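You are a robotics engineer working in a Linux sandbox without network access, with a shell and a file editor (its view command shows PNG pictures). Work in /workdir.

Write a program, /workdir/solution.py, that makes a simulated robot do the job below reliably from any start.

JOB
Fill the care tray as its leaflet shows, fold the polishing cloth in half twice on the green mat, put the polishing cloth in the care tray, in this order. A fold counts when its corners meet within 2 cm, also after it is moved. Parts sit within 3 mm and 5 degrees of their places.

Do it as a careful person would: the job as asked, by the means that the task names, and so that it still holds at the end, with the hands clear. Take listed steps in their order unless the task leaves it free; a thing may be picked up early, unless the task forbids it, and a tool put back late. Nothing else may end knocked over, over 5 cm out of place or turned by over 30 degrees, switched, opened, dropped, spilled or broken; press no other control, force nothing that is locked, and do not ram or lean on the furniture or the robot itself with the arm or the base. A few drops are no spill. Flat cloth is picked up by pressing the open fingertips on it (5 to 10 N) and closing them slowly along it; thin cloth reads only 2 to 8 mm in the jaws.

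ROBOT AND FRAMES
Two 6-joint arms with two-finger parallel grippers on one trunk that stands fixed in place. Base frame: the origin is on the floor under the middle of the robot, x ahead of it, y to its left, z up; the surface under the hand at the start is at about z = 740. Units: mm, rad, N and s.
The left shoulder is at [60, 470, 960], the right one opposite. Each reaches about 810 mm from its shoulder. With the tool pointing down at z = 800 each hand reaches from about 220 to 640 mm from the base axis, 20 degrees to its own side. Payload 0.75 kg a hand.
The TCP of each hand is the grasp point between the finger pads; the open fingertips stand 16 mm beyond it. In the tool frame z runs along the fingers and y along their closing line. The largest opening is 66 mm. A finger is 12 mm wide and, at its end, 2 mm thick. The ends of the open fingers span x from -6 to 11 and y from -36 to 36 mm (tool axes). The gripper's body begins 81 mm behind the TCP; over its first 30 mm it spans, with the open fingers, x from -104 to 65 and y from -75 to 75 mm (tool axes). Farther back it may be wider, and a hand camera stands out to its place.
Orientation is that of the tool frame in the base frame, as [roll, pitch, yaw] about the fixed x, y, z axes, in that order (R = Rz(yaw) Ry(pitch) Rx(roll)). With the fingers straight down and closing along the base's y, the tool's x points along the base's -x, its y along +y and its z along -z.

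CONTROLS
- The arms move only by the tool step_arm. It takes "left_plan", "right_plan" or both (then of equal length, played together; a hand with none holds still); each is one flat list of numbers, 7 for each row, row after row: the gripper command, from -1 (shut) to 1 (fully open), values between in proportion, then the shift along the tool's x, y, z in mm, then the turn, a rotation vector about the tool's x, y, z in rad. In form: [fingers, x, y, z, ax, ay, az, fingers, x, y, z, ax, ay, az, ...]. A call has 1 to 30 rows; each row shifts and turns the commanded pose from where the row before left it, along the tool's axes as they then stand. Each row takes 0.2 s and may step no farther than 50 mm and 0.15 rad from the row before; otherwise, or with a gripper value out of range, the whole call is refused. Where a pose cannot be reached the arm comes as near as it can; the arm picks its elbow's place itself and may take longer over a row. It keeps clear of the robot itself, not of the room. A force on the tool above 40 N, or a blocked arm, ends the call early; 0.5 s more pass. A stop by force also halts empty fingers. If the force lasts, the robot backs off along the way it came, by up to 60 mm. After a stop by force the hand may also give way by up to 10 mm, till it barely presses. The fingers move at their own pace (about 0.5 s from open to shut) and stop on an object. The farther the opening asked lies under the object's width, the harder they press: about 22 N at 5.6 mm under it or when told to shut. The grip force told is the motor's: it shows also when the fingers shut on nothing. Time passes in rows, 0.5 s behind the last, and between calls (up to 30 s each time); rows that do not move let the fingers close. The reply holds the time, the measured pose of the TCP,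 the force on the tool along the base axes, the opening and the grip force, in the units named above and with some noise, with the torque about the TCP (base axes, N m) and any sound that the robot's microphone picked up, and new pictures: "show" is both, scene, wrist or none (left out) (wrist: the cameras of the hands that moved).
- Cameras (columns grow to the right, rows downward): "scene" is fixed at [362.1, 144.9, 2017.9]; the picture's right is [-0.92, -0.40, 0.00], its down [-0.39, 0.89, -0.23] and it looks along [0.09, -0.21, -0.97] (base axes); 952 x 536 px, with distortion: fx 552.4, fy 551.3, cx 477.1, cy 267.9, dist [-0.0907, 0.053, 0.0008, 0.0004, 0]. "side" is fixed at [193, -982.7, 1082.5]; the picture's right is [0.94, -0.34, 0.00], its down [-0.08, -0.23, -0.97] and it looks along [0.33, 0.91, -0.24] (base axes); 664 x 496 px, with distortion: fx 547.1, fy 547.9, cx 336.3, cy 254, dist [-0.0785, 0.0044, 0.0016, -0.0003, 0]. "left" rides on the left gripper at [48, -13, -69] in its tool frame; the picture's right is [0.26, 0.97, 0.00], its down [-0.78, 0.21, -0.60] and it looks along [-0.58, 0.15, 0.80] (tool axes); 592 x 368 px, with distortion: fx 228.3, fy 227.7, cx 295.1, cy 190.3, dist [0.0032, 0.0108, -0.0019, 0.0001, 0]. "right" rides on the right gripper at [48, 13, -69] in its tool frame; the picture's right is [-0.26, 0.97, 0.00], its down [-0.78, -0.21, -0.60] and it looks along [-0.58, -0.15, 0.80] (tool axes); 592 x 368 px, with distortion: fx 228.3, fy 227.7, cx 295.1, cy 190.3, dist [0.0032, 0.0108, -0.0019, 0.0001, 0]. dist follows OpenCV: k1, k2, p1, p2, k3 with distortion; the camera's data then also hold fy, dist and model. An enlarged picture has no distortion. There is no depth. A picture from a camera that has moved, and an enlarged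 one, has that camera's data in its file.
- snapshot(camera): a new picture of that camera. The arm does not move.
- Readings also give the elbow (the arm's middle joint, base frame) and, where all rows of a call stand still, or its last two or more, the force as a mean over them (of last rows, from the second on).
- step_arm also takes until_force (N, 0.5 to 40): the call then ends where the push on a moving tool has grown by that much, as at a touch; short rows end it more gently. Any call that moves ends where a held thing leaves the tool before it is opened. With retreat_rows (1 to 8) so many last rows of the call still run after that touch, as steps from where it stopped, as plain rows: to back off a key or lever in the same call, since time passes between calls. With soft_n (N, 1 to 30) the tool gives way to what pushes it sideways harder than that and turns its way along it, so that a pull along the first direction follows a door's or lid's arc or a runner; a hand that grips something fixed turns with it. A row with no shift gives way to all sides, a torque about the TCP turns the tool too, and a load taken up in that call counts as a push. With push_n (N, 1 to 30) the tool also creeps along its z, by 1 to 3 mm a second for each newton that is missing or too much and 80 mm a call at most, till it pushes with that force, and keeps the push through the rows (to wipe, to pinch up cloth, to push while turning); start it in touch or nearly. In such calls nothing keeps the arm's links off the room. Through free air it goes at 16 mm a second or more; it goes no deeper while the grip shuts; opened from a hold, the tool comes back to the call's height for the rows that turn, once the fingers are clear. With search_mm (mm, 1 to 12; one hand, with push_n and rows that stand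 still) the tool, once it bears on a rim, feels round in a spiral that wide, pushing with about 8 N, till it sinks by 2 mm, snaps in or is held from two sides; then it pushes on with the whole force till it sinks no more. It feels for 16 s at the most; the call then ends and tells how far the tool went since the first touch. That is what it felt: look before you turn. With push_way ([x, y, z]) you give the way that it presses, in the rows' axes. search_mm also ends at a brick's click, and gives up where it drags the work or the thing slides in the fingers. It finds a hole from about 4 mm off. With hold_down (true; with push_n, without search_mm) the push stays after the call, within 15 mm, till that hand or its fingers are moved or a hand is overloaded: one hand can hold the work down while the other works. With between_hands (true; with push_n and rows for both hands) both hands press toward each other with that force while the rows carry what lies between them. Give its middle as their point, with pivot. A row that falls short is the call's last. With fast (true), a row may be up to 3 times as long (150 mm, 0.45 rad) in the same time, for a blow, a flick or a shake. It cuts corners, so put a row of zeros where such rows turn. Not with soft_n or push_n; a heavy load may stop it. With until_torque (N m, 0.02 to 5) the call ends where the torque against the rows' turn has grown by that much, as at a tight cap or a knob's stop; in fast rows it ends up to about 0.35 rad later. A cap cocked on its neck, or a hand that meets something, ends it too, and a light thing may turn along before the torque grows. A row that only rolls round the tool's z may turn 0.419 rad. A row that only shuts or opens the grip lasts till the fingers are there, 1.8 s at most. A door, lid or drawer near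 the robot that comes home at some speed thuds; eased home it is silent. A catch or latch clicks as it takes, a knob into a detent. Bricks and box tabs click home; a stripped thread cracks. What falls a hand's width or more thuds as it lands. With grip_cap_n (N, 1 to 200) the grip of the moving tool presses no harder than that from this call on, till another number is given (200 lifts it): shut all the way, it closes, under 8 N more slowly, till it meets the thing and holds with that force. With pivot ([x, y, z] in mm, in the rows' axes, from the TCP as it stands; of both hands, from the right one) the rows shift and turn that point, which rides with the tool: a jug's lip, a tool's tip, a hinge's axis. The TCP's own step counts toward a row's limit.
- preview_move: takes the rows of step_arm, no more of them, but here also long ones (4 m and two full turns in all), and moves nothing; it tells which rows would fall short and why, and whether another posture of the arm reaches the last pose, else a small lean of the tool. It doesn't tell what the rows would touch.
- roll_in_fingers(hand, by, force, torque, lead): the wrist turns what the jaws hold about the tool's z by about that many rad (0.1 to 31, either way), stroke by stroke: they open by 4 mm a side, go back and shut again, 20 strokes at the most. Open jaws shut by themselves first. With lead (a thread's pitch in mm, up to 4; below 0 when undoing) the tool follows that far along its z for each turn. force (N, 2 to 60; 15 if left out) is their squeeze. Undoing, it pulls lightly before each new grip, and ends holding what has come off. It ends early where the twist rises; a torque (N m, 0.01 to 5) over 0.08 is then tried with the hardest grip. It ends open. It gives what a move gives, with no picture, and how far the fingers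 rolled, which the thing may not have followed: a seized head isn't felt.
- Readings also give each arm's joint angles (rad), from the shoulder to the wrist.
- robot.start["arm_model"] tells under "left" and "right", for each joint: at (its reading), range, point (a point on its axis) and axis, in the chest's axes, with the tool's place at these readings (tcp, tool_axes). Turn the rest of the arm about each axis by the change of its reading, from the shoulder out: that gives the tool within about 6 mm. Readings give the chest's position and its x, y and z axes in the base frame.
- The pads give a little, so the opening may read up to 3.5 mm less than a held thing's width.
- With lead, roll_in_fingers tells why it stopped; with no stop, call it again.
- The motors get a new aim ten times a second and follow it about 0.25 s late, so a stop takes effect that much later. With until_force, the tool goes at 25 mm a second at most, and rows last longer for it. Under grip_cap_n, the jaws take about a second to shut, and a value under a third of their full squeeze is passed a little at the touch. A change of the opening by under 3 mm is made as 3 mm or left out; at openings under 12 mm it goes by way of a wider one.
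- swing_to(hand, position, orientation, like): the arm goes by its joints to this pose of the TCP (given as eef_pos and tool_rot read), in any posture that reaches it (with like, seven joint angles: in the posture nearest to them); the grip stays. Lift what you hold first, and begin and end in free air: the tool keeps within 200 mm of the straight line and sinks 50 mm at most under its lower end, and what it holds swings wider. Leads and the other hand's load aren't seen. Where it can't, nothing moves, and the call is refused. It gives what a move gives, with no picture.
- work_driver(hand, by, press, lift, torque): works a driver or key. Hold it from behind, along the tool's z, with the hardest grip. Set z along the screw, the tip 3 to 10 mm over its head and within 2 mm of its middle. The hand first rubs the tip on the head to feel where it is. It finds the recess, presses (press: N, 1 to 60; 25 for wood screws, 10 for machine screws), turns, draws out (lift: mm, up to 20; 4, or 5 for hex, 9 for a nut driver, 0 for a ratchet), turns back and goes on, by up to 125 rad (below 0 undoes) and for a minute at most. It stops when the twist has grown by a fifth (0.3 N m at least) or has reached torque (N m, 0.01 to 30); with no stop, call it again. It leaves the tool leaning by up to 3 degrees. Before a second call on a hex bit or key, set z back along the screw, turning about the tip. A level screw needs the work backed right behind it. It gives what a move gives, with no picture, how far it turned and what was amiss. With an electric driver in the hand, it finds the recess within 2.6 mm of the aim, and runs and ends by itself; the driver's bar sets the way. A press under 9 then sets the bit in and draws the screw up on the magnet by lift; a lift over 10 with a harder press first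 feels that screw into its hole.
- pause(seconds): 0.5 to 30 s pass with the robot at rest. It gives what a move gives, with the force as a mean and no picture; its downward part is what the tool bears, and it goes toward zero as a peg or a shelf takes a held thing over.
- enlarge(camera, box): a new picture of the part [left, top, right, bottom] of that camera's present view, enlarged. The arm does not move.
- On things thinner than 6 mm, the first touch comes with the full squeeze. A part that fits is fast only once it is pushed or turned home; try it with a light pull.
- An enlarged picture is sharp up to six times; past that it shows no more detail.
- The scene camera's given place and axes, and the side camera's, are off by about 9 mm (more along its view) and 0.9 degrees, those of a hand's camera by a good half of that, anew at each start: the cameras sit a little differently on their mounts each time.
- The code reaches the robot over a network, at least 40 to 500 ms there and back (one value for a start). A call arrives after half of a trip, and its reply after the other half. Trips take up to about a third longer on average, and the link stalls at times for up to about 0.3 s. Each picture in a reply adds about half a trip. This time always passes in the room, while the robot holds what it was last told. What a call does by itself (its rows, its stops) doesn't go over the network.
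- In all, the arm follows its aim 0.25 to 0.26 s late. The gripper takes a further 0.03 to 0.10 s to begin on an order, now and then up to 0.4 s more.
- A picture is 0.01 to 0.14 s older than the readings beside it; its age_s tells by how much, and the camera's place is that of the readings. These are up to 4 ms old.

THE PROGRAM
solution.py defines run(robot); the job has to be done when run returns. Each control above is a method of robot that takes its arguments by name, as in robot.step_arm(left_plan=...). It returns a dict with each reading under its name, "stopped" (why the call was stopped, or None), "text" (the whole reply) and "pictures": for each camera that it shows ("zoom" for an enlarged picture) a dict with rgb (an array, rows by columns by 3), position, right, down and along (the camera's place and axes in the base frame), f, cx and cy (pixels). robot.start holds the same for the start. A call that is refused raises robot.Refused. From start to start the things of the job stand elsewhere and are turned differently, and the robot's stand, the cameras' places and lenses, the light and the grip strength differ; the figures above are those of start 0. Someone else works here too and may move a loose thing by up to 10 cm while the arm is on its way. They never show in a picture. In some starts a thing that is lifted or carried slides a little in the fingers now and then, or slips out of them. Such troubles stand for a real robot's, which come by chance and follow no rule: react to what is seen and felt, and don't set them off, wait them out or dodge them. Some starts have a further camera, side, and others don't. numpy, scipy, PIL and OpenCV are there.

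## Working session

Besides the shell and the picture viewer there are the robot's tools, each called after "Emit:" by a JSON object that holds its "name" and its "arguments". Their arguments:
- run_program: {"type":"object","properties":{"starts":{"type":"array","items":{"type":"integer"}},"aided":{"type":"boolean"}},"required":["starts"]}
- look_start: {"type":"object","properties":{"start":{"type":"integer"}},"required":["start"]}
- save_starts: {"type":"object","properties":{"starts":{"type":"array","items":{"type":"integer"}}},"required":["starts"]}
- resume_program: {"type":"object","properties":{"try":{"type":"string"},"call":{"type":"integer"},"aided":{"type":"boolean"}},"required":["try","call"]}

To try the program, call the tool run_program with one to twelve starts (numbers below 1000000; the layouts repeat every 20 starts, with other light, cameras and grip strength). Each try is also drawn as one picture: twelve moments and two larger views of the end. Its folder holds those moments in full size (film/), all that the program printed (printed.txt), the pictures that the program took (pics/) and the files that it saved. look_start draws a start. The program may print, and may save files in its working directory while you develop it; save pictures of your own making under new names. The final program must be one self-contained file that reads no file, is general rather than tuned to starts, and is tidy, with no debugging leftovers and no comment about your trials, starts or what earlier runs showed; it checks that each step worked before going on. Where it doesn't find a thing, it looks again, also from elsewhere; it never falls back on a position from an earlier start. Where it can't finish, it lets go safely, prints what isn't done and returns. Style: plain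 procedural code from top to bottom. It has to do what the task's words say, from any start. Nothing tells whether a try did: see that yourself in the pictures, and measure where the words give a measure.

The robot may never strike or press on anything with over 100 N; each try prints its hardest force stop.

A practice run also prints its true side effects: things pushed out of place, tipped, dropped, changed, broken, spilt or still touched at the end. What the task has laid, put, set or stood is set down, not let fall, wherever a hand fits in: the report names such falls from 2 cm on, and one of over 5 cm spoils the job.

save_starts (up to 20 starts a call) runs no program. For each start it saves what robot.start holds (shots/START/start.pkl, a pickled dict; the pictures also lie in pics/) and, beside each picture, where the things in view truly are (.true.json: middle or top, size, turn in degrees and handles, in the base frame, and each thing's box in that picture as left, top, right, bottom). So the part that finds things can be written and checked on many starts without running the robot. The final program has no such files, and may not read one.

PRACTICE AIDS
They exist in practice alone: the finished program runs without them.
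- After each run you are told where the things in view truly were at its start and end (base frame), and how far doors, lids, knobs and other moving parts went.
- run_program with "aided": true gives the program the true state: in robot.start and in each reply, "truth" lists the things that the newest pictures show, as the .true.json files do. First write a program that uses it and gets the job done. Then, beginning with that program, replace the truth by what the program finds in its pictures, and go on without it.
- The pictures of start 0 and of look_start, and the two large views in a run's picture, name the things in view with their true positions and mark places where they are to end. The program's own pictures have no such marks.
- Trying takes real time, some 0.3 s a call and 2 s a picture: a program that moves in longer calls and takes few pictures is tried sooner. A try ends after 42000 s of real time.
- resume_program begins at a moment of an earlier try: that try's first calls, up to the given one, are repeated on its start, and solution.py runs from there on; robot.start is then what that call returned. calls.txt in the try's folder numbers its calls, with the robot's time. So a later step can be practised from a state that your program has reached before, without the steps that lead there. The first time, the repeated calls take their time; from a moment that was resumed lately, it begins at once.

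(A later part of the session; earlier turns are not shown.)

```bash
cd /workdir && cat s2_eye.py s3_survey.py
```

```text
# ---------------------------------------------------------------- cameras

def make_view(picture, name):
    """A picture with its lens, in log colours. Its pose has the axes right, down and along."""
    axes = squared_up(np.array([picture["right"], picture["down"], picture["along"]]).T)
    rgb = np.ascontiguousarray(picture["rgb"][:, :, :3])
    log = np.log(cv2.GaussianBlur(rgb.astype(np.float32), (0, 0), 0.7) + 12)
    red, green, blue = np.moveaxis(log, -1, 0)
    return SimpleNamespace(
        name=name, told=frame(picture["position"], axes), pose=None, joints=None,
        focal=np.array([picture["f"], picture.get("fy", picture["f"])]), centre=np.array([picture["cx"], picture["cy"]]),
        dist=np.array(picture.get("dist", np.zeros(5)), float), rgb=rgb, hidden=np.zeros(rgb.shape[:2], bool),
        log=log, likeness={}, tint=np.stack([0.6 * green, red - green, blue - green], -1))


def project(view, points):
    local = (np.asarray(points, float) - view.pose[:3, 3]) @ view.pose[:3, :3]
    x, y = np.moveaxis(local[..., :2] / np.maximum(local[..., 2:], 1e-3), -1, 0)
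    k1, k2, p1, p2, k3 = view.dist
    r = np.minimum(x * x + y * y, 4)
    stretch = 1 + r * (k1 + r * (k2 + r * k3))
    bent = [x * stretch + 2 * p1 * x * y + p2 * (r + 2 * x * x), y * stretch + 2 * p2 * x * y + p1 * (r + 2 * y * y)]
    return np.stack(bent, -1) * view.focal + view.centre


def sample(image, pixels):
    """The image's values at these pixels; NaN outside it."""
    flat = np.clip(pixels, -9, 9999).astype(np.float32).reshape(-1, 2)
    padded = np.resize(flat, (len(flat) // 1000 + 1, 1000, 2))
    values = cv2.remap(image.astype(np.float32, copy=False), padded, None, cv2.INTER_LINEAR,
                       borderMode=cv2.BORDER_CONSTANT, borderValue=(np.nan,) * 4)
    return values.reshape((-1,) + image.shape[2:])[:len(flat)].reshape(pixels.shape[:-1] + image.shape[2:])


def hide(view, points, margin=2):
    """Mark the pixels that a convex body with these corners covers."""
    local = (points - view.pose[:3, 3]) @ view.pose[:3, :3]
    near, far = points[local[:, 2] < 5], points[local[:, 2] >= 5]
    if len(far) < 3:
        return
    share = (local[local[:, 2] >= 5, 2] - 5)[:, None] / (local[local[:, 2] >= 5, 2][:, None] - local[local[:, 2] < 5, 2])
    cut = (far[:, None] + share[..., None] * (near - far[:, None])).reshape(-1, 3)
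    outline = cv2.convexHull(np.clip(project(view, np.vstack([far, cut])), -2e4, 2e4).round().astype(np.int32))
    mask = cv2.fillConvexPoly(np.zeros(view.hidden.shape, np.uint8), outline, 1)
    view.hidden |= cv2.dilate(mask, np.ones((2 * margin + 1,) * 2, np.uint8)) > 0


def finger_blocks(gap):
    """The corners of the convex pieces of both fingers, in the tip frame."""
    levels = [(0, -5, 5, 0, 2), (-43, -22, 15, 4.5, 23), (-52, -26, 21, 5, 27), (-64, -30, 24, 6, 27), (-97, -25, 15, 8, 27)]
    rings = [np.array([(x, gap / 2 + y, z) for x in level[:2] for y in level[2:]]) for z, *level in levels]
    return [np.vstack(pair) * [1, side, 1] for side in (1, -1) for pair in zip(rings, rings[1:])]


def place_view(w, view):
    if view.name == "scene":
        view.pose = nudged(view.told, w.state[SCENE])
    else:
        view.pose = true_pose(w, view.name, view.joints) @ w.arms[view.name].lens


def loosen(w, hand, kept):
    """Keep only this share of the arm's passing error, which the model of its joints leaves out."""
    slack = np.arange(UNKNOWNS)[ARM[hand]][18:]
    w.state[slack] *= kept
    w.spread[slack] *= kept
    w.spread[:, slack] *= kept
    w.spread[slack, slack] += (1 - kept ** 2) * SLACK_SPREAD ** 2


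def look(w, name, around=None):
    """A new picture from that camera; enlarged on the points `around`, if given."""
    if around is None:
        view = make_view(call(w, "snapshot", camera=name)["pictures"][name], name)
    else:
        whole = w.lenses[name]
        whole.joints = None
        place_view(w, whole)
        pixels, size = project(whole, around), np.array(whole.rgb.shape[1::-1])
        half = size / 2 * np.clip((np.ptp(pixels, axis=0) / size).max(), 1 / 6, 0.9)
        middle = np.clip((pixels.min(0) + pixels.max(0)) / 2, half, size - half)
        box = [float(value) for value in np.r_[middle - half, middle + half]]
        view = make_view(call(w, "enlarge", camera=name, box=box)["pictures"]["zoom"], name)
    if name == "scene":
        place_view(w, view)
        return view
    arm, view.joints = w.arms[name], read_joints(w, name)
    pose = chain(arm, view.joints)[0]
    if arm.last_look is not None:
        travel = difference(pose, arm.last_look)
        loosen(w, name, np.exp(-np.linalg.norm(travel[:3]) / 150 - np.linalg.norm(travel[3:]) - 0.01))
    arm.last_look = pose
    place_view(w, view)
    for block in finger_blocks(w.reading[name + "_finger_gap"]):
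        hide(view, carry(view.pose @ np.linalg.inv(arm.lens), block), int(2 + view.focal[0] / 200))
    return view


# ---------------------------------------------------------------- edges
# An outline is an array of rows: a point on an edge, the way along the edge, the way inward.

def straight(start, end, inward, count):
    start, end = np.array(start, float), np.array(end, float)
    points = start + (end - start) * ((np.arange(count) + 1) / (count + 1))[:, None]
    return np.stack(np.broadcast_arrays(points, unit(end - start), np.array(inward, float)), 1)


def oblong(middle, half, count):
    corners = np.array(middle, float) + np.array([(1, 1, 0), (-1, 1, 0), (-1, -1, 0), (1, -1, 0)]) * [*half, 0]
    return np.vstack([straight(a, b, np.cross(UP, unit(b - a)), count) for a, b in zip(corners, np.roll(corners, -1, 0))])


def ring(middle, radius, count):
    outward = np.array([heading(angle) for angle in np.arange(count) * 2 * np.pi / count])
    return np.stack([middle + radius * outward, np.cross(UP, outward), -outward], 1)


def carry_outline(pose, outline):
    return outline @ pose[:3, :3].T + np.array([1, 0, 0])[:, None] * pose[:3, 3]


def find_edges(view, shade, outline, reach, least):
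    """Search across an outline for the largest rise of `shade` toward its inside.

    A shade of several channels is searched for the largest change. Returns the pixels found,
    the normals there, and which rows were found and which could be seen at all."""
    points = outline[:, 0]
    pixels = project(view, points)
    along = unit(project(view, points + 0.1 * outline[:, 1]) - pixels)
    normals = along[:, ::-1] * [-1, 1]
    normals *= np.sign(((project(view, points + 0.1 * outline[:, 2]) - pixels) * normals).sum(1))[:, None]
    width = 4 + int(min(reach, 16) / 4)
    offsets = np.arange(-int(2 * reach) - width, int(2 * reach) + width + 1) / 2
    line = pixels[:, None] + offsets[:, None] * normals[:, None]
    masked = np.where(view.hidden.reshape(view.hidden.shape + (1,) * (shade.ndim - 2)), np.float32(np.nan), shade)
    profile = sum(sample(masked, line + k * along[:, None]) for k in (-1, 0, 1)) / 3
    taps = np.arange(-width, width + 1)
    kernel = taps * np.exp(-2.0 * (taps / width) ** 2)
    rise = np.lib.stride_tricks.sliding_window_view(profile, len(kernel), axis=1) @ (kernel / kernel[taps > 0].sum())
    rise = np.nan_to_num(np.linalg.norm(rise, axis=2) if rise.ndim == 3 else rise, nan=-9)
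    rows, best = np.arange(len(points)), np.clip(rise.argmax(1), 1, rise.shape[1] - 2)
    before, peak, after = (rise[rows, best + k] for k in (-1, 0, 1))
    visible = (rise[:, rise.shape[1] // 2] > -9) & ((points - view.pose[:3, 3]) @ view.pose[:3, 2] > 20)
    found = (peak > least) & (peak >= np.maximum(before, after)) & (np.minimum(before, after) > -9)
    across = offsets[best + width] + 0.25 * (before - after) / np.minimum(before - 2 * peak + after, -1e-9) * found
    return pixels + across[:, None] * normals, normals, found, visible


def edge_slopes(view, points, normals):
    """How many pixels an edge moves across itself for each mm that its point moves."""
    pixels = project(view, points)
    return np.stack([((project(view, points + 0.1 * axis) - pixels) * normals).sum(1) for axis in np.eye(3)], 1) * 10


def twist_slopes(slopes, points, origin):
    return np.hstack([slopes, np.cross(points - origin, slopes)])


def robust_step(slopes, misses, scale, stiffness, offset):
    """One Gauss-Newton step that gives little weight to large misses, and the new stiffness."""
    weights = 1 / (1 + (misses / scale) ** 2) ** 2 / max(scale, 0.8) ** 2
    stiffer = stiffness + slopes.T @ (slopes * weights[:, None])
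    return np.linalg.solve(stiffer, slopes.T @ (weights * misses) - stiffness @ offset), stiffer


def reaches(first):
    """Search widths in pixels, shrinking from the first one."""
    return [first * 0.6 ** k for k in range(12) if first * 0.6 ** k > 3] + [3, 2]


# ---------------------------------------------------------------- calibration on mat and tray

def bench_z(w):
    return w.state[2]


def mat_pose(w):
    return frame(w.state[:3], turn(UP * w.state[3]))


def tray_pose(w):
    return frame([*w.state[4:6], bench_z(w)], turn(UP * w.state[6]))


def hole_outline(name):
    part = PARTS[name]
    middle = np.array([*part["hole"], INSERT_TOP])
    if "box" in part:
        return oblong(middle, np.add(part["box"], CLEARANCE), 6)
    return ring(middle, part["width"] / 2 + CLEARANCE, 12 + round(part["width"] / 2))


def landmark_edges(w, view, kind, reach):
    """The found edges of the mat or of the tray's empty holes: points, pixels, normals, share found."""
    red, green, blue = np.moveaxis(view.log, -1, 0)
    if kind == "mat":
        outline = carry_outline(mat_pose(w), oblong(UP * MAT_TOP, MAT_HALF, 60))
        sight = unit(view.pose[:3, 3] - outline[:, 0])
        outline = outline[sight[:, 2] > 0.42]
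        shade = np.where(red - blue > 0.25, np.float32(np.nan), green - 0.3 * red - 0.7 * blue)
    else:
        outline = carry_outline(tray_pose(w), np.vstack([hole_outline(name) for name in PARTS if name not in w.seated]))
        shade = -(red + green) / 2
    pixels, normals, found, visible = find_edges(view, shade, outline, reach, 0.05)
    return outline[found, 0], pixels[found], normals[found], visible.sum()


def calibrate(w, view, kinds, reach):
    """Refine the unknowns on one picture. Keeps them as they were if its edges do not fit."""
    before, stiffness = w.state.copy(), np.linalg.inv(w.spread)
    for width in reaches(reach):
        edges = [landmark_edges(w, view, kind, width) for kind in kinds]
        local = [carry(np.linalg.inv(mat_pose(w) if kind == "mat" else tray_pose(w)), found[0])
                 for kind, found in zip(kinds, edges)]
        for scale in (width, width / 2, width / 3):
            rows, misses = [], []
            for kind, own, (_, pixels, normals, _) in zip(kinds, local, edges):
                pose = mat_pose(w) if kind == "mat" else tray_pose(w)
                points = carry(pose, own)
                slopes, row = edge_slopes(view, points, normals), np.zeros((len(points), UNKNOWNS))
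                row[:, [0, 1, 2, 3] if kind == "mat" else [4, 5, 2, 6]] = \
                    twist_slopes(slopes, points, pose[:3, 3])[:, [0, 1, 2, 5]]
                if view.name == "scene":
                    row[:, SCENE] = -twist_slopes(slopes, points, view.pose[:3, 3])
                else:
                    tip = (view.pose @ np.linalg.inv(w.arms[view.name].lens))[:3, 3]
                    row[:, ARM[view.name]] = -twist_slopes(slopes, points, tip) @ error_twists(w, view.name, view.joints)
                rows.append(row)
                misses.append(((pixels - project(view, points)) * normals).sum(1))
            misses = np.concatenate(misses)
            step, stiffer = robust_step(np.vstack(rows), misses, scale, stiffness, w.state - before)
            w.state = w.state + step
            place_view(w, view)
    good, visible = (np.abs(misses) < 0.9).sum(), sum(found[3] for found in edges)
    if good < 15 or good < 0.5 * visible:
        w.state = before
        place_view(w, view)
        return False
    w.spread = np.linalg.inv(stiffer)
    return True


def find_lens(w, hand):
    """Find where the hand's camera sits from the open fingertips, seen against a bright ground."""
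    arm, outline = w.arms[hand], []
    for side in (1, -1):
        y = w.reading[hand + "_finger_gap"] / 2
        outline += [straight((5, y * side, 0), (-5, y * side, 0), (0, 0.3 * side, -1), 14),
                    straight((5, (y + 1.8) * side, 0), (7.6, (y + 7.6) * side, -13), (-1, 0, 0), 14),
                    straight((-5, y * side, 0), (-9.8, (y + 1.4) * side, -13), (0, side, 0), 14)]
    outline, told = np.vstack(outline), arm.lens
    view = look(w, hand, carry(true_pose(w, hand), [(x, y, 0) for x in (-22, 22) for y in (-50, 50)]))
    view.hidden[:] = False
    view.pose = told
    shade = np.exp(view.log[..., 0]) / -255
    shifts = np.mgrid[-12:13:1.5, -12:13:1.5, -12:13:1.5].reshape(3, -1).T
    inward = unit(np.cross(outline[:, 0] - told[:3, 3], outline[:, 1]))
    inward *= 1.2 * np.sign((inward * outline[:, 2]).sum(1))[:, None]
    contrast = np.nan_to_num(sample(shade, project(view, outline[:, 0] + inward - shifts[:, None]))
                             - sample(shade, project(view, outline[:, 0] - inward - shifts[:, None])))
    view.pose = shifted(told, shifts[np.minimum(contrast, 0.3).sum(1).argmax()])
    stiffness = np.diag(1 / np.r_[[5.0] * 3, np.radians([0.35] * 3)] ** 2)
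    for width in reaches(9):
        pixels, normals, found, _ = find_edges(view, shade, outline, width, 0.08)
        points, pixels, normals = outline[found, 0], pixels[found], normals[found]
        for scale in (width, width / 2):
            misses = ((pixels - project(view, points)) * normals).sum(1)
            slopes = -twist_slopes(edge_slopes(view, points, normals), points, view.pose[:3, 3])
            view.pose = nudged(view.pose, robust_step(slopes, misses, scale, stiffness, difference(view.pose, told))[0])
    if (np.abs(misses) < 1).sum() < 0.7 * len(outline):
        return False
    arm.lens = view.pose
    return True


# ---------------------------------------------------------------- finding the bench

def begin(robot):
    """Everything that the program knows: the arms, the cameras, and the unknowns with their spread."""
    start = robot.start
    w = SimpleNamespace(robot=robot, reading=start, arms={hand: make_arm(start, hand) for hand in HANDS},
                        lenses={name: make_view(start["pictures"][name], name) for name in ("scene",) + HANDS},
                        state=np.zeros(UNKNOWNS), seated=[], parts={}, casts={})
    arm_spread = np.r_[np.radians([1.2, 1.0, 1.0, 2.0, 2.0, 2.0, 0.4, 0.4, 0.4]), [1.5] * 6, np.radians([0.5] * 3), SLACK_SPREAD]
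    w.spread = np.diag(np.r_[40, 40, 2, 0.1, 40, 40, 0.1, [8] * 3, np.radians([0.8] * 3), arm_spread, arm_spread] ** 2)
    w.state[2] = BENCH_Z
    for hand in HANDS:
        w.arms[hand].lens = np.linalg.inv(read_pose(w, hand)) @ w.lenses[hand].told
    return w


def ground_grid(middle, half, step, height):
    """Points of a level grid: rows run along x, columns along y."""
    xs, ys = (np.arange(-half[k], half[k] + step / 2, step) + middle[k] for k in (0, 1))
    return np.stack(np.broadcast_arrays(xs[:, None], ys[None], float(height)), -1)


def colours_at(view, points):
    """Log colours at these points; NaN where they are hidden or out of the picture."""
    return sample(np.where(view.hidden[..., None], np.float32(np.nan), view.log), project(view, points))


def is_yellow(colours):
    red, green, blue = np.moveaxis(colours, -1, 0)
    return (green - blue > 0.42) & (np.abs(red - green - 0.1) < 0.2) & (green - blue > 2.2 * (red - green))


def largest_patch(mask):
    labels, count = ndimage.label(mask)
    return labels == 1 + np.bincount(labels.ravel())[1:].argmax() if count else mask


def find_mat(w, view):
    grid = ground_grid((500, 0), (400, 700), 4, bench_z(w))
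    colours = colours_at(view, grid)
    red, green, blue = np.moveaxis(ndimage.uniform_filter(np.nan_to_num(colours), (3, 3, 1)), -1, 0)
    patch = 2 * green - red - blue > 0.17
    patch = largest_patch(ndimage.binary_opening(ndimage.binary_closing(patch, iterations=2), iterations=5))
    if patch.sum() * 16 < 2.8 * np.prod(MAT_HALF):
        return False
    middle, _, angle = cv2.minAreaRect(grid[patch][:, :2].astype(np.float32))
    w.state[[0, 1, 3]] = *middle, wrap(np.radians(angle), np.pi / 2)
    return calibrate(w, view, ["mat"], 8)


def find_tray(w, view):
    """Match the tray's red rim, tan insert and white bay, then fit its holes in an enlarged picture."""
    step, best = 4, (0, None, None)
    grid = ground_grid((480, -250), (450, 650), step, bench_z(w) + INSERT_TOP)
    red, green, blue = np.moveaxis(np.nan_to_num(colours_at(view, grid)), -1, 0)
    seen = np.stack([red - green > 0.24, (red - blue > 0.25) & (red - green < 0.27) & (green - blue < 0.55),
                     (np.abs(red - blue) < 0.22) & (green > np.median(green[green > 0]) + 0.5)], -1).astype(np.float32)
    local = ground_grid((0, 0), (200, 200), step, 0)
    for yaw in np.radians(np.arange(-180, 180, 5)):
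        x, y, _ = np.moveaxis(local @ turn(UP * yaw), -1, 0)
        inset = np.minimum(TRAY_HALF[0] - np.abs(x), TRAY_HALF[1] - np.abs(y))
        zones = np.stack([(inset > -3) & (inset < 9), (inset > 9) & (x < -50), (inset > 14) & (x > -40)], -1)
        match = cv2.matchTemplate(seen, (zones / zones.sum((0, 1))).astype(np.float32), cv2.TM_CCORR)
        if match.max() > best[0]:
            best = match.max(), np.add(np.unravel_index(match.argmax(), match.shape), len(local) // 2), yaw
    if best[0] < 1.7:
        return False
    w.state[4:7] = *grid[tuple(best[1])][:2], best[2]
    w.spread[TRAY], w.spread[:, TRAY] = 0, 0
    w.spread[TRAY, TRAY] = np.diag([8.0, 8.0, 0.06]) ** 2
    close = look(w, "scene", carry(tray_pose(w), oblong((-100, 0, INSERT_TOP), (85, 125), 2)[:, 0]))
    return calibrate(w, close, ["holes"], 8 * close.focal[0] / np.linalg.norm(close.pose[:3, 3] - tray_pose(w)[:3, 3]))


def go_high(w, hand, goal, height=170.0, stride=40.0):
    """Go to a pose by way of free air above the things on the bench."""
    here, level = true_pose(w, hand), bench_z(w) + height
    path = [shifted(pose, UP * (level - pose[2, 3])) for pose in (here, goal) if pose[2, 3] < level - 5]
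    return glide(w, {hand: path + [goal]}, stride)


def park(w, hand):
    if np.linalg.norm(difference(park_pose(w, hand), true_pose(w, hand))[:3]) > 60:
        go_high(w, hand, park_pose(w, hand))


def calibrate_arm(w, hand):
    """Look at the fingertips over the cloth, then at the mat and tray from several postures."""
    side, arm = SIDE[hand], w.arms[hand]

    def over_mat(x, y, height, yaw, lean, side_lean=0):
        axes = hand_axes(*np.radians([-side * yaw, lean, side * side_lean]))
        return frame(carry(mat_pose(w), (x, side * y, height)), axes)

    for x, y, lean in [(-80, 40, 12), (-60, 60, 22), (-110, 20, 25), (-90, 80, 30), (-100, 0, 35)]:
        if within_reach(w, hand, over_mat(x, y, 90, 35, lean)):
            go_high(w, hand, over_mat(x, y, 90, 35, lean))
            if find_lens(w, hand):
                break
    else:
        raise Stuck(f"the {hand} fingertips could not be made out")
    postures = [(-170, 90, 150, 0, 0), (-140, 40, 110, 50, 15), (-170, 110, 210, -20, 10, 10), (-110, 200, 150, 80, 0),
                (-190, 260, 170, 25, -5, -10), (-60, 300, 160, 120, -5), (-40, 200, 170, 35, 22), (-200, 330, 150, 55, 8),
                (-150, 230, 150, -15, 0), (-10, 330, 190, 75, 5, -15)]
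    fitted = 0
    for posture in postures:
        if within_reach(w, hand, over_mat(*posture)):
            go_high(w, hand, over_mat(*posture), 140)
            kinds = ["mat", "holes"] if hand == "right" and fitted >= 2 else ["mat"]
            fitted += calibrate(w, look(w, hand), kinds, [36, 14, 8, 5][min(fitted, 3)])
    if fitted < 4:
        raise Stuck(f"the {hand} camera could not make out the mat")


def survey(w):
    glide(w, {hand: [park_pose(w, hand)] for hand in HANDS}, 45, {hand: OPEN for hand in HANDS})
    for finder, thing in ((find_mat, "green mat"), (find_tray, "care tray")):
        for attempt in range(4):
            if finder(w, look(w, "scene")):
                break
            aside = np.array([-40.0, 40.0, 20.0]) * (attempt + 1)
            glide(w, {hand: [shifted(park_pose(w, hand), aside * [1, SIDE[hand], 1])] for hand in HANDS})
        else:
            raise Stuck(f"the {thing} was not found")
    for hand in HANDS:
        calibrate_arm(w, hand)
        park(w, hand)
```

```bash
cd /workdir && cat s4_parts_eye.py s5_parts.py devhook.py p1.py
```

```text
# ---------------------------------------------------------------- seeing the parts
# A part's pose has its origin in the middle of its foot and z along its height.

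def shape_of(name):
    return STAND if name == "stand" else PARTS[name]


def distance_to(name, pose, points):
    """Roughly how far these points lie outside that thing; below zero inside it."""
    shape, local = shape_of(name), (points - pose[:3, 3]) @ pose[:3, :3]
    height = local[..., 2]
    if "box" in shape:
        aside = (np.abs(local[..., :2]) - shape["box"]).max(-1)
    else:
        levels = np.array([piece[1:] for piece in shape["stack"]], float)
        aside = np.hypot(local[..., 0], local[..., 1]) - np.interp(height, levels[:, :2].ravel(), levels[:, 2:].ravel())
    return np.maximum(aside, np.maximum(-height, height - shape["height"]))


def pieces_of(name):
    """The thing as convex pieces: the colour and the corners of each."""
    shape = shape_of(name)
    if "box" in shape:
        (x, y), z = shape["box"], shape["height"]
        return [(shape["colour"], np.array([(i * x, j * y, k * z) for i in (-1, 1) for j in (-1, 1) for k in (0, 1)], float))]
    return [(colour, np.vstack([ring(UP * low, lower, 16)[:, 0], ring(UP * high, upper, 16)[:, 0]]))
            for colour, low, high, lower, upper in shape["stack"]]


def own_outline(name, eye):
    """The edges and the limbs of a thing in its own frame, for a camera at `eye` in that frame."""
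    shape, lines = shape_of(name), []
    if "box" in shape:
        corners = pieces_of(name)[0][1]
        for a, b in [(a, b) for a in range(8) for b in range(a) if a ^ b in (1, 2, 4)]:
            middle = (corners[a] + corners[b]) / 2
            lines.append(straight(corners[a], corners[b], unit(corners.mean(0) - middle),
                                  int(np.linalg.norm(corners[a] - corners[b]) / 3) + 2))
        return np.vstack(lines)
    below, was_facing = None, eye[2] < 0
    for colour, low, high, lower, upper in shape["stack"] + [(None, shape["height"], None, 0, 0)]:
        rim = ring(UP * low, max(lower, below[1]) if below else lower, 16 + int(shape["width"]))
        if colour:
            limb = (lower + (upper - lower) / (high - low) * (eye[2] - low)) / np.hypot(eye[0], eye[1])
            facing = -rim[:, 2] @ heading(bearing(eye)) > limb
            for sign in (-1, 1) if abs(limb) < 0.98 else ():
                outward = heading(bearing(eye) + sign * np.arccos(limb))
                lines.append(straight(UP * low + lower * outward, UP * high + upper * outward, -outward, int((high - low) / 3)))
        else:
            facing = np.full(len(rim), eye[2] > low)
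        lines.append(rim[(facing != was_facing) | facing & bool(colour and below and below[0] != colour)])
        below, was_facing = (colour, upper), facing
    return np.vstack(lines)


def visible_outline(w, view, name, pose):
    """Those rows of the thing's own outline that neither it nor another known thing covers."""
    eye = view.pose[:3, 3]
    outline = own_outline(name, carry(np.linalg.inv(pose), eye))
    points = carry(pose, outline[:, 0])
    rays = points[:, None] + unit(eye - points)[:, None] * np.r_[1:12, 12:130:3][:, None]
    free = distance_to(name, pose, rays).min(1) > -0.25
    for other, place in w.parts.items():
        if other != name:
            free &= distance_to(other, place, rays).min(1) > 1
    return outline[free]


def pixels_per_mm(view, points):
    return view.focal[0] / np.maximum(20, (points - view.pose[:3, 3]) @ view.pose[:3, 2])


def fit_part(w, views, name, guess, spread, reach):
    """Fit a part's edges in these pictures. `spread` holds, as columns, the twists by which it may be off.

    Returns the pose and the share of its visible edges that were found where that pose has them."""
    pose, amounts = guess, np.zeros(spread.shape[1])
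    for width in reaches(reach * pixels_per_mm(views[-1], guess[:3, 3])):
        edges = []
        for view in views:
            outline = visible_outline(w, view, name, pose)
            pixels, normals, found, visible = find_edges(view, view.tint, carry_outline(pose, outline), width, 0.07)
            edges.append((view, outline[found & visible, 0], pixels[found & visible], normals[found & visible], visible.sum()))
        for scale in (width, width / 2, width / 3):
            rows, misses, near = [], [], []
            for view, own, pixels, normals, _ in edges:
                points = carry(pose, own)
                rows.append(twist_slopes(edge_slopes(view, points, normals), points, pose[:3, 3]) @ spread)
                misses.append(((pixels - project(view, points)) * normals).sum(1))
                near.append(0.6 + 0.4 * pixels_per_mm(view, points))
            misses = np.concatenate(misses)
            amounts = amounts + robust_step(np.vstack(rows), misses, max(scale, 1), np.eye(len(amounts)), amounts)[0]
            pose = nudged(guess, spread @ amounts)
    return pose, (np.abs(misses) < np.concatenate(near)).sum() / max(25, sum(edge[4] for edge in edges))


def on_the_level(shift, swing=0.4):
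    """The spread of a thing that may have shifted and turned on a level top."""
    return np.diag([shift, shift, 0.3, 0.002, 0.002, swing])


def learn_cast(w, view):
    """Take the mat's margin as that camera's measure of colour."""
    margin = carry(mat_pose(w), oblong(UP * MAT_TOP, np.subtract(MAT_HALF, 8), 60)[:, 0])
    tints = sample(np.where(view.hidden[..., None], np.float32(np.nan), view.tint), project(view, margin))
    w.casts[view.name] = np.nanmedian(tints, axis=0)


def likeness(w, view, colour):
    """How much each pixel looks like that colour, from 0 to 1."""
    if colour not in view.likeness:
        middle, width = COLOURS[colour]
        away = (((view.tint - w.casts[view.name] - middle) / width) ** 2).sum(-1)
        view.likeness[colour] = (np.exp(-away ** 2 / 40) * ~view.hidden).astype(np.float32)
    return view.likeness[colour]


def paint(view, name, pose):
    """Weights for each of the thing's colours, high on it and negative just around it, and their top left pixel."""
    pieces, level = pieces_of(name), carry(np.linalg.inv(pose), view.pose[:3, 3])[2]
    pieces.sort(key=lambda piece: -abs(piece[1][:, 2].mean() - level))
    hulls = [project(view, carry(pose, corners)) for _, corners in pieces]
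    margin = int(4 * pixels_per_mm(view, pose[:3, 3])) + 1
    corner = np.vstack(hulls).min(0).astype(int) - margin
    labels = np.zeros((np.vstack(hulls).max(0).astype(int) + margin + 1 - corner)[::-1], np.uint8)
    colours = sorted({colour for colour, _ in pieces})
    for (colour, _), hull in zip(pieces, hulls):
        cv2.fillConvexPoly(labels, cv2.convexHull((hull - corner).round().astype(np.int32)), 1 + colours.index(colour))
    outside, weights, total = ndimage.distance_transform_edt(labels == 0) > margin / 4, {}, 1e-9
    for index, colour in enumerate(colours, 1):
        inside = labels == index
        if colour in COLOURS and inside.any():
            around, size = outside & (ndimage.distance_transform_edt(~inside) < margin), np.sqrt(inside.sum())
            weights[colour] = inside / size - around * size / max(around.sum(), 2.5 * size * margin)
            total += size
    return {colour: (weight / total).astype(np.float32) for colour, weight in weights.items()}, corner


def point_under(view, pixel, height):
    """The point at that height which an enlarged picture shows at this pixel."""
    ray = view.pose[:3, :3] @ np.r_[(pixel - view.centre) / view.focal, 1]
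    return view.pose[:3, 3] + ray * (height - view.pose[2, 3]) / ray[2]


def match_colours(w, view, name, pose, reach):
    """Slide the thing's colours over the picture, up to `reach` mm from this pose: the best score and pose."""
    weights, corner = paint(view, name, pose)
    reach, scores = int(reach * pixels_per_mm(view, pose[:3, 3])), 0
    for colour, weight in weights.items():
        window = cv2.warpAffine(likeness(w, view, colour), np.c_[np.eye(2), reach - corner],
                                tuple(int(size + 2 * reach) for size in weight.shape[::-1]))
        scores = scores + cv2.matchTemplate(window, weight, cv2.TM_CCORR)
    shift = np.array(np.unravel_index(scores.argmax(), scores.shape)[::-1]) - reach
    middle = carry(pose, UP * 0.6 * shape_of(name)["height"])
    return scores.max(), shifted(pose, point_under(view, project(view, middle) + shift, middle[2]) - middle)


def standing(name, spot):
    return [frame(spot, turn(UP * yaw)) for yaw in np.radians(np.arange(0, 180, 15 if "box" in shape_of(name) else 180))]


def search(w, view, name, spots, reach, stances=standing):
    """The likeliest pose of the thing within `reach` of one of these spots, and a score of at most 1."""
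    rough = [max((match_colours(w, view, name, pose, reach) for pose in stances(name, spot)), key=lambda found: found[0])
             for spot in spots]
    best = (0.0, None)
    for _, pose in sorted(rough, key=lambda found: -found[0])[:4]:
        pose = match_colours(w, view, name, pose, 10)[1]
        pose, edges = fit_part(w, [view], name, pose, on_the_level(3), 3)
        score = np.sqrt(max(0, match_colours(w, view, name, pose, 0)[0]) * edges)
        best = max(best, (score, pose), key=lambda found: found[0])
    return best
# ---------------------------------------------------------------- keeping clear

def solid(corners, step):
    """Points that fill a block whose 8 corners are ordered as a 2 x 2 x 2 array."""
    corners = np.reshape(corners, (2, 2, 2, 3)).astype(float)
    shares = [np.linspace(0, 1, 2 + int(np.linalg.norm(np.diff(corners, axis=k), axis=-1).max() / step)) for k in range(3)]
    return np.einsum("ia,jb,kc,abcd->ijkd", *[np.c_[1 - share, share] for share in shares], corners).reshape(-1, 3)


def hand_points(gap):
    body = [[(x, y, z) for x in xs for y in ys for z in zs] for xs, ys, zs in HAND_BODY]
    return np.vstack([solid(block, 7) for block in finger_blocks(gap)] + [solid(block, 12) for block in body])


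def room_around(w, points, apart_from=None):
    """How near these points come to the bench, the tray or a known thing."""
    local = carry(np.linalg.inv(tray_pose(w)), points)
    beyond, height = (np.abs(local[:, :2]) - TRAY_HALF).max(1), local[:, 2]
    rim = np.maximum(np.abs(beyond + TRAY_WALL / 2) - TRAY_WALL / 2, height - TRAY_TOP)
    insert = np.maximum(np.maximum(beyond, local[:, 0] - INSERT_END), 4 * (height - INSERT_TOP))
    return min([rim.min(), insert.min(), 4 * height.min()] +
               [distance_to(name, pose, points).min() for name, pose in w.parts.items() if name != apart_from])


def best_pose(w, hand, choices, points, apart_from):
    """Of these (cost, pose, ...) the cheapest that the hand reaches, also lifted, with room around it."""
    best = (np.inf, None)
    for choice in sorted(choices, key=lambda choice: choice[0]):
        cost, pose = choice[:2]
        if cost < best[0] and all(within_reach(w, hand, shifted(pose, UP * lift)) for lift in (0, 110)):
            room = room_around(w, carry(pose, points), apart_from)
            if room > 1.5:
                best = min(best, (cost + max(0, 10 - room) ** 2 / 4, choice), key=lambda pair: pair[0])
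    return best[1]


def travel(w, hand, goal, stride=30.0):
    """Go to a pose just high enough that the hand and what it holds pass over everything."""
    arm, here = w.arms[hand], true_pose(w, hand)
    points, lowest = hand_points(w.reading[hand + "_finger_gap"]), 40.0
    if arm.holds:
        own = carry(arm.held, np.vstack([corners for _, corners in pieces_of(arm.holds)]))
        points, lowest = np.vstack([points, own]), 22 - (own @ here[2, :3]).min()
    for level in bench_z(w) + lowest + np.arange(0, 200, 12):
        start, end = (shifted(pose, UP * max(0, level - pose[2, 3])) for pose in (here, goal))
        way = [nudged(start, difference(end, start) * share) for share in np.linspace(0, 1, 25)]
        if min(room_around(w, carry(pose, points), arm.holds) for pose in way) > 18:
            break
    return glide(w, {hand: [start, end, goal]}, stride)


# ---------------------------------------------------------------- taking and setting down

def width_across(name, pose, direction):
    shape = PARTS[name]
    if "box" in shape:
        return 2 * np.abs(direction @ pose[:3, :2]) @ shape["box"]
    return 2 * max(max(piece[3:]) for piece in shape["stack"])


def turn_cost(w, hand, pose):
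    """A price on turning the wrist away from straight ahead."""
    return wrap(bearing(pose[:3, 1]) - np.pi / 2 - bearing(pose[:3, 3] - w.arms[hand].shoulder)) ** 2


def choose_grip(w, hand, name, leans):
    """The hand's pose and opening for taking a standing part, or None."""
    shape, pose, found = PARTS[name], w.parts[name], []
    if "box" in shape:
        yaws = [(bearing(pose[:3, 0]) + k * np.pi / 2 + off, 25 * abs(off)) for k in range(4) for off in (-0.3, 0, 0.3)]
    else:
        yaws = [(yaw, 0) for yaw in np.radians(np.arange(0, 360, 15))]
    for yaw, price in yaws:
        choices, gap = [], min(OPEN, width_across(name, pose, heading(yaw + np.pi / 2)) + 16)
        for rank, height in enumerate(shape["grips"]):
            for lean in leans:
                axes = hand_axes(yaw, np.radians(lean))
                grip = frame(carry(pose, UP * height) + 6 * axes[:, 2], axes)
                choices.append((price + 2 * rank + lean / 8 + 1.5 * turn_cost(w, hand, grip), grip, gap))
        found += choices
    return best_pose(w, hand, found, hand_points(max(choice[2] for choice in found)), name)


def look_at_part(w, hand, name, pose, margin=14.0):
    corners = np.vstack([corners for _, corners in pieces_of(name)])
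    return look(w, hand, np.vstack([carry(pose, corners) + margin * heading(k * np.pi / 2) for k in range(4)]))


def take(w, hand, name, leans):
    arm, shape = w.arms[hand], PARTS[name]
    _, grip, gap = choose_grip(w, hand, name, leans)
    arm.gap = OPEN
    above = shape["height"] + 22 - (grip[2, 3] - w.parts[name][2, 3])
    travel(w, hand, shifted(grip, UP * above), 40)
    view = look_at_part(w, hand, name, w.parts[name])
    pose, edges = fit_part(w, [view], name, w.parts[name], on_the_level(4), 5)
    print(name, hand, 'moved', difference(pose, w.parts[name])[:3], round(edges, 2), 'lean', np.degrees(np.arccos(-grip[2, 2])).round(), 'yaw', np.degrees(bearing(grip[:3, 1]) - np.pi / 2).round())
    w.parts[name] = pose
    _, grip, gap = choose_grip(w, hand, name, leans)
    glide(w, {hand: [shifted(grip, UP * above)]}, 15, {hand: gap})
    glide(w, {hand: [grip]}, 15)
    settle(w, {hand: grip}, 1.5, tries=2)
    print('   miss', carry(np.linalg.inv(grip), true_pose(w, hand)[:3, 3]))
    width = width_across(name, pose, grip[:3, 1])
    set_gap(w, {hand: np.r_[np.linspace(gap, width - 2, 5), 0, 0]})
    arm.holds, arm.held = name, np.linalg.inv(true_pose(w, hand)) @ w.parts.pop(name)
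    arm.held[1, 3] -= carry(arm.held, UP * shape["grips"][0])[1]
    print('   shut', _state(w, [hand]))


def check_hold(w, hand, view=None):
    arm = w.arms[hand]
    view = view or look_at_part(w, hand, arm.holds, true_pose(w, hand) @ arm.held)
    tip = view.pose @ np.linalg.inv(arm.lens)
    guess = tip @ arm.held
    spread = np.kron(np.eye(2), tip[:3, :3]) * [3, 0.5, 3, 0.015, 0.06, 0.02]
    spread[:3] += np.cross(spread[3:].T, guess[:3, 3] - tip[:3, 3]).T
    pose, edges = fit_part(w, [view], arm.holds, guess, spread, 4)
    print('   hold', (np.linalg.inv(tip) @ pose - arm.held)[:3, 3], 'tilt', np.degrees(np.cross(guess[:3, 2], pose[:3, 2]) @ tip[:3, :3]), round(edges, 2))
    arm.held = np.linalg.inv(tip) @ pose


def upright_holds(w, hand, spot, yaws):
    """Poses of the hand that stand the held part on this spot, turned by each of these angles."""
    poses = [frame(spot, turn(UP * yaw)) @ np.linalg.inv(w.arms[hand].held) for yaw in yaws]
    return [(turn_cost(w, hand, pose), pose, yaw) for pose, yaw in zip(poses, yaws)]


def let_go(w, hand, margin):
    arm = w.arms[hand]
    w.parts[arm.holds], arm.holds = true_pose(w, hand) @ arm.held, None
    gap = w.reading[hand + "_finger_gap"]
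    set_gap(w, {hand: np.r_[gap - 3, gap, gap + 3, np.full(2, min(OPEN, gap + margin))]})


def stand_on(w, hand, spot):
    arm, name = w.arms[hand], w.arms[hand].holds
    _, pose, yaw = best_pose(w, hand, upright_holds(w, hand, spot, np.radians(np.arange(0, 360, 10))), hand_points(OPEN), name)
    travel(w, hand, shifted(pose, UP * 15))
    check_hold(w, hand)
    pose = upright_holds(w, hand, spot, [yaw])[0][1]
    glide(w, {hand: [shifted(pose, UP * 7)]}, 6)
    stop = glide(w, {hand: [shifted(pose, UP * -6)]}, 2.5, until_force=3)
    print('   down', bool(stop), (true_pose(w, hand) @ arm.held)[:3, 3] - spot, np.degrees((true_pose(w, hand) @ arm.held)[:2, 2]), _state(w, [hand]))
    let_go(w, hand, 18)
    w.parts[name] = frame([*w.parts[name][:2, 3], spot[2]], turn(UP * bearing(w.parts[name][:3, 0])))
    glide(w, {hand: [shifted(true_pose(w, hand), UP * 75)]}, 20)


def seat(w, name):
    hand, arm, shape = "right", w.arms["right"], PARTS[name]
    hole = lambda: carry(tray_pose(w), (*shape["hole"], TRAY_FLOOR))
    yaws = w.state[6] + np.radians(np.arange(0, 360, 180 if "box" in shape else 15))
    _, pose, yaw = best_pose(w, hand, upright_holds(w, hand, hole(), yaws), hand_points(w.reading[hand + "_finger_gap"] + 8), name)
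    over = lambda height: upright_holds(w, hand, hole() + UP * (INSERT_TOP - TRAY_FLOOR + height), [yaw])[0][1]
    travel(w, hand, shifted(over(22), -12 * pose[:3, 0]))
    for k in range(2):
        view = look(w, hand, np.vstack([carry(tray_pose(w), ring((*shape["hole"], INSERT_TOP), 50, 8)[:, 0]), true_pose(w, hand)[:3, 3]]))
        check_hold(w, hand, view)
        for other, place in [*w.parts.items(), (name, true_pose(w, hand) @ arm.held)]:
            for _, corners in pieces_of(other):
                hide(view, carry(place, corners), 3)
        before = np.linalg.inv(true_pose(w, hand)) @ frame(hole())
        print('   holes', calibrate(w, view, ["holes"], 3 * pixels_per_mm(view, hole())), (np.linalg.inv(true_pose(w, hand)) @ frame(hole()) - before)[:3, 3])
        glide(w, {hand: [over(6)]}, 8)
    miss = lambda: (true_pose(w, hand) @ arm.held)[:3, 3] - hole()
    offset = np.zeros(3)
    for attempt in range(6):
        print('   over', miss())
        stop = glide(w, {hand: [shifted(over(-24), offset)]}, 3, until_force=4)
        print('   went', bool(stop), miss(), _state(w, [hand]))
        if miss()[2] < 3:
            break
        offset -= miss() * [0.7, 0.7, 0]
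        glide(w, {hand: [shifted(over(14), offset), shifted(over(6), offset)]}, 6)
    let_go(w, hand, 9)
    w.parts[name] = frame(hole(), turn(UP * yaw))
    w.seated.append(name)
    glide(w, {hand: [shifted(true_pose(w, hand), UP * 80)]}, 20)


def find_parts(w):
    zone = carry(mat_pose(w), ground_grid((40, 330), (220, 165), 110, 0)).reshape(-1, 3)
    view = look(w, "scene", np.vstack([zone + shift for shift in ((50, 0, 0), (-50, 0, 90))]))
    for name in ["stand", *PARTS]:
        spots, reach = zone, 70
        if "pen" in name:
            spots, reach = carry(w.parts["stand"], [(0, -40, 4), (0, 40, 4)]), 10
        score, w.parts[name] = search(w, view, name, spots, reach)
        print(name, round(score, 2), w.parts[name][:3, 3])


# ================================================================ development only
import pickle as _pickle, time as _time, traceback as _tb
np.set_printoptions(precision=2, suppress=True, linewidth=170)
class _Logger:
    def __init__(s, robot):
        s._r = robot; s.start = robot.start; s.Refused = robot.Refused; s.log = [('start', {}, s._pack(robot.start))]
    def _pack(s, r):
        d = dict(r); d['pictures'] = {}
        for c, p in (r.get('pictures') or {}).items():
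            p = dict(p); p['png'] = cv2.imencode('.png', p.pop('rgb')[:, :, ::-1], [cv2.IMWRITE_PNG_COMPRESSION, 1])[1]; d['pictures'][c] = p
        return d
    def __getattr__(s, name):
        def f(**kw):
            r = getattr(s._r, name)(**kw)
            if r.get('stopped') and 'as was asked' not in r['stopped']: print('   !!', r['stopped'][:70])
            s.log.append((name, kw, s._pack(r))); return r
        return f
def _truth(r): return {t['name'].replace('touch up ', '').replace('filler ', '') + ('_top' if 'top' in t else ''): t for t in r.get('truth', [])}
_run = run
def run(robot):
    if getattr(robot, 'replaying', False) is True: return _run(robot)
    lg = _Logger(robot); t = _time.process_time()
    try: _run(lg)
    except Exception: _tb.print_exc()
    finally:
        _pickle.dump(lg.log, open('log.pkl', 'wb')); print('cpu', round(_time.process_time() - t, 1))
def _save(w, name):
    d = dict(vars(w)); n = len(w.robot.log) - 1 + getattr(w, 'calls0', 0); d.pop('robot'); d.pop('reading'); d['calls0'] = n
    _pickle.dump(d, open(f'ckpt_{name}.pkl', 'wb')); print('checkpoint', name, 'after call', n)
def _load(robot, run, name):
    import glob
    w = SimpleNamespace(**_pickle.load(open(glob.glob(f'/workdir/runs/{run}/ckpt_{name}.pkl')[0], 'rb')))
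    w.robot, w.reading = robot, robot.start
    for a in w.arms.values(): vars(a).setdefault('holds', None); vars(a).setdefault('held', None)
    vars(w).setdefault('casts', {})
    return w
def _snap(w, cam='scene', around=None):
    if around is None: return call(w, 'snapshot', camera=cam)
    v = make_view(w.sidepic, cam) if cam == 'side' else w.lenses[cam]
    v.pose = v.told
    px = project(v, around); size = np.array(v.rgb.shape[1::-1]); half = size / 2 * np.clip((np.ptp(px, axis=0) / size).max(), 1 / 6, 0.9)
    mid = np.clip((px.min(0) + px.max(0)) / 2, half, size - half)
    return call(w, 'enlarge', camera=cam, box=[float(x) for x in np.r_[mid - half, mid + half]])
def _state(w, hands=HANDS):
    return ' '.join(f"{h[0]}: p{true_pose(w, h)[:3, 3].round(1)} F{np.array(w.reading[h + '_force'])} gap {w.reading[h + '_finger_gap']} {w.reading[h + '_finger_force']}" for h in hands)
def _mine(w, r, p):
    m = _truth(r).get('green mat_top'); w.true_mat = m['top'] if m else w.true_mat
    return carry(mat_pose(w), np.array(p, float) - w.true_mat + [0, 0, 2])
def _corners(w, note=''):
    r = _snap(w, 'scene', carry(mat_pose(w), oblong((0, -100, 0), (200, 330), 2)[:, 0])); c = _truth(r).get('polishing cloth')
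    if c is None: print(note, 'cloth not seen'); return None
    C = _mine(w, r, c['own_corners']); w.hull = _mine(w, r, c['corners']); print(note, C.round().astype(int).tolist(), 'hull', w.hull[:, :2].round().astype(int).tolist(), c['top_z'], c['lies_open']); return C
def _side(w):
    if w.sidepic is not None: _snap(w, 'side', carry(mat_pose(w), oblong((0, -100, 50), (200, 200), 2)[:, 0]))

def run(robot):
    w = _load(robot, '009_start12', 'survey')
    learn_cast(w, look(w, 'scene'))
    find_parts(w)
    spot = np.array([w.state[0] - 95, -5, bench_z(w) + 4])
    for name in PARTS:
        take(w, 'left', name, (12, 20, 28, 36, 44))
        stand_on(w, 'left', spot); _side(w)
        park(w, 'left')
        take(w, 'right', name, (0, 12))
        seat(w, name); _side(w)
        park(w, 'right')
        _save(w, name.replace(' ', '_'))
```

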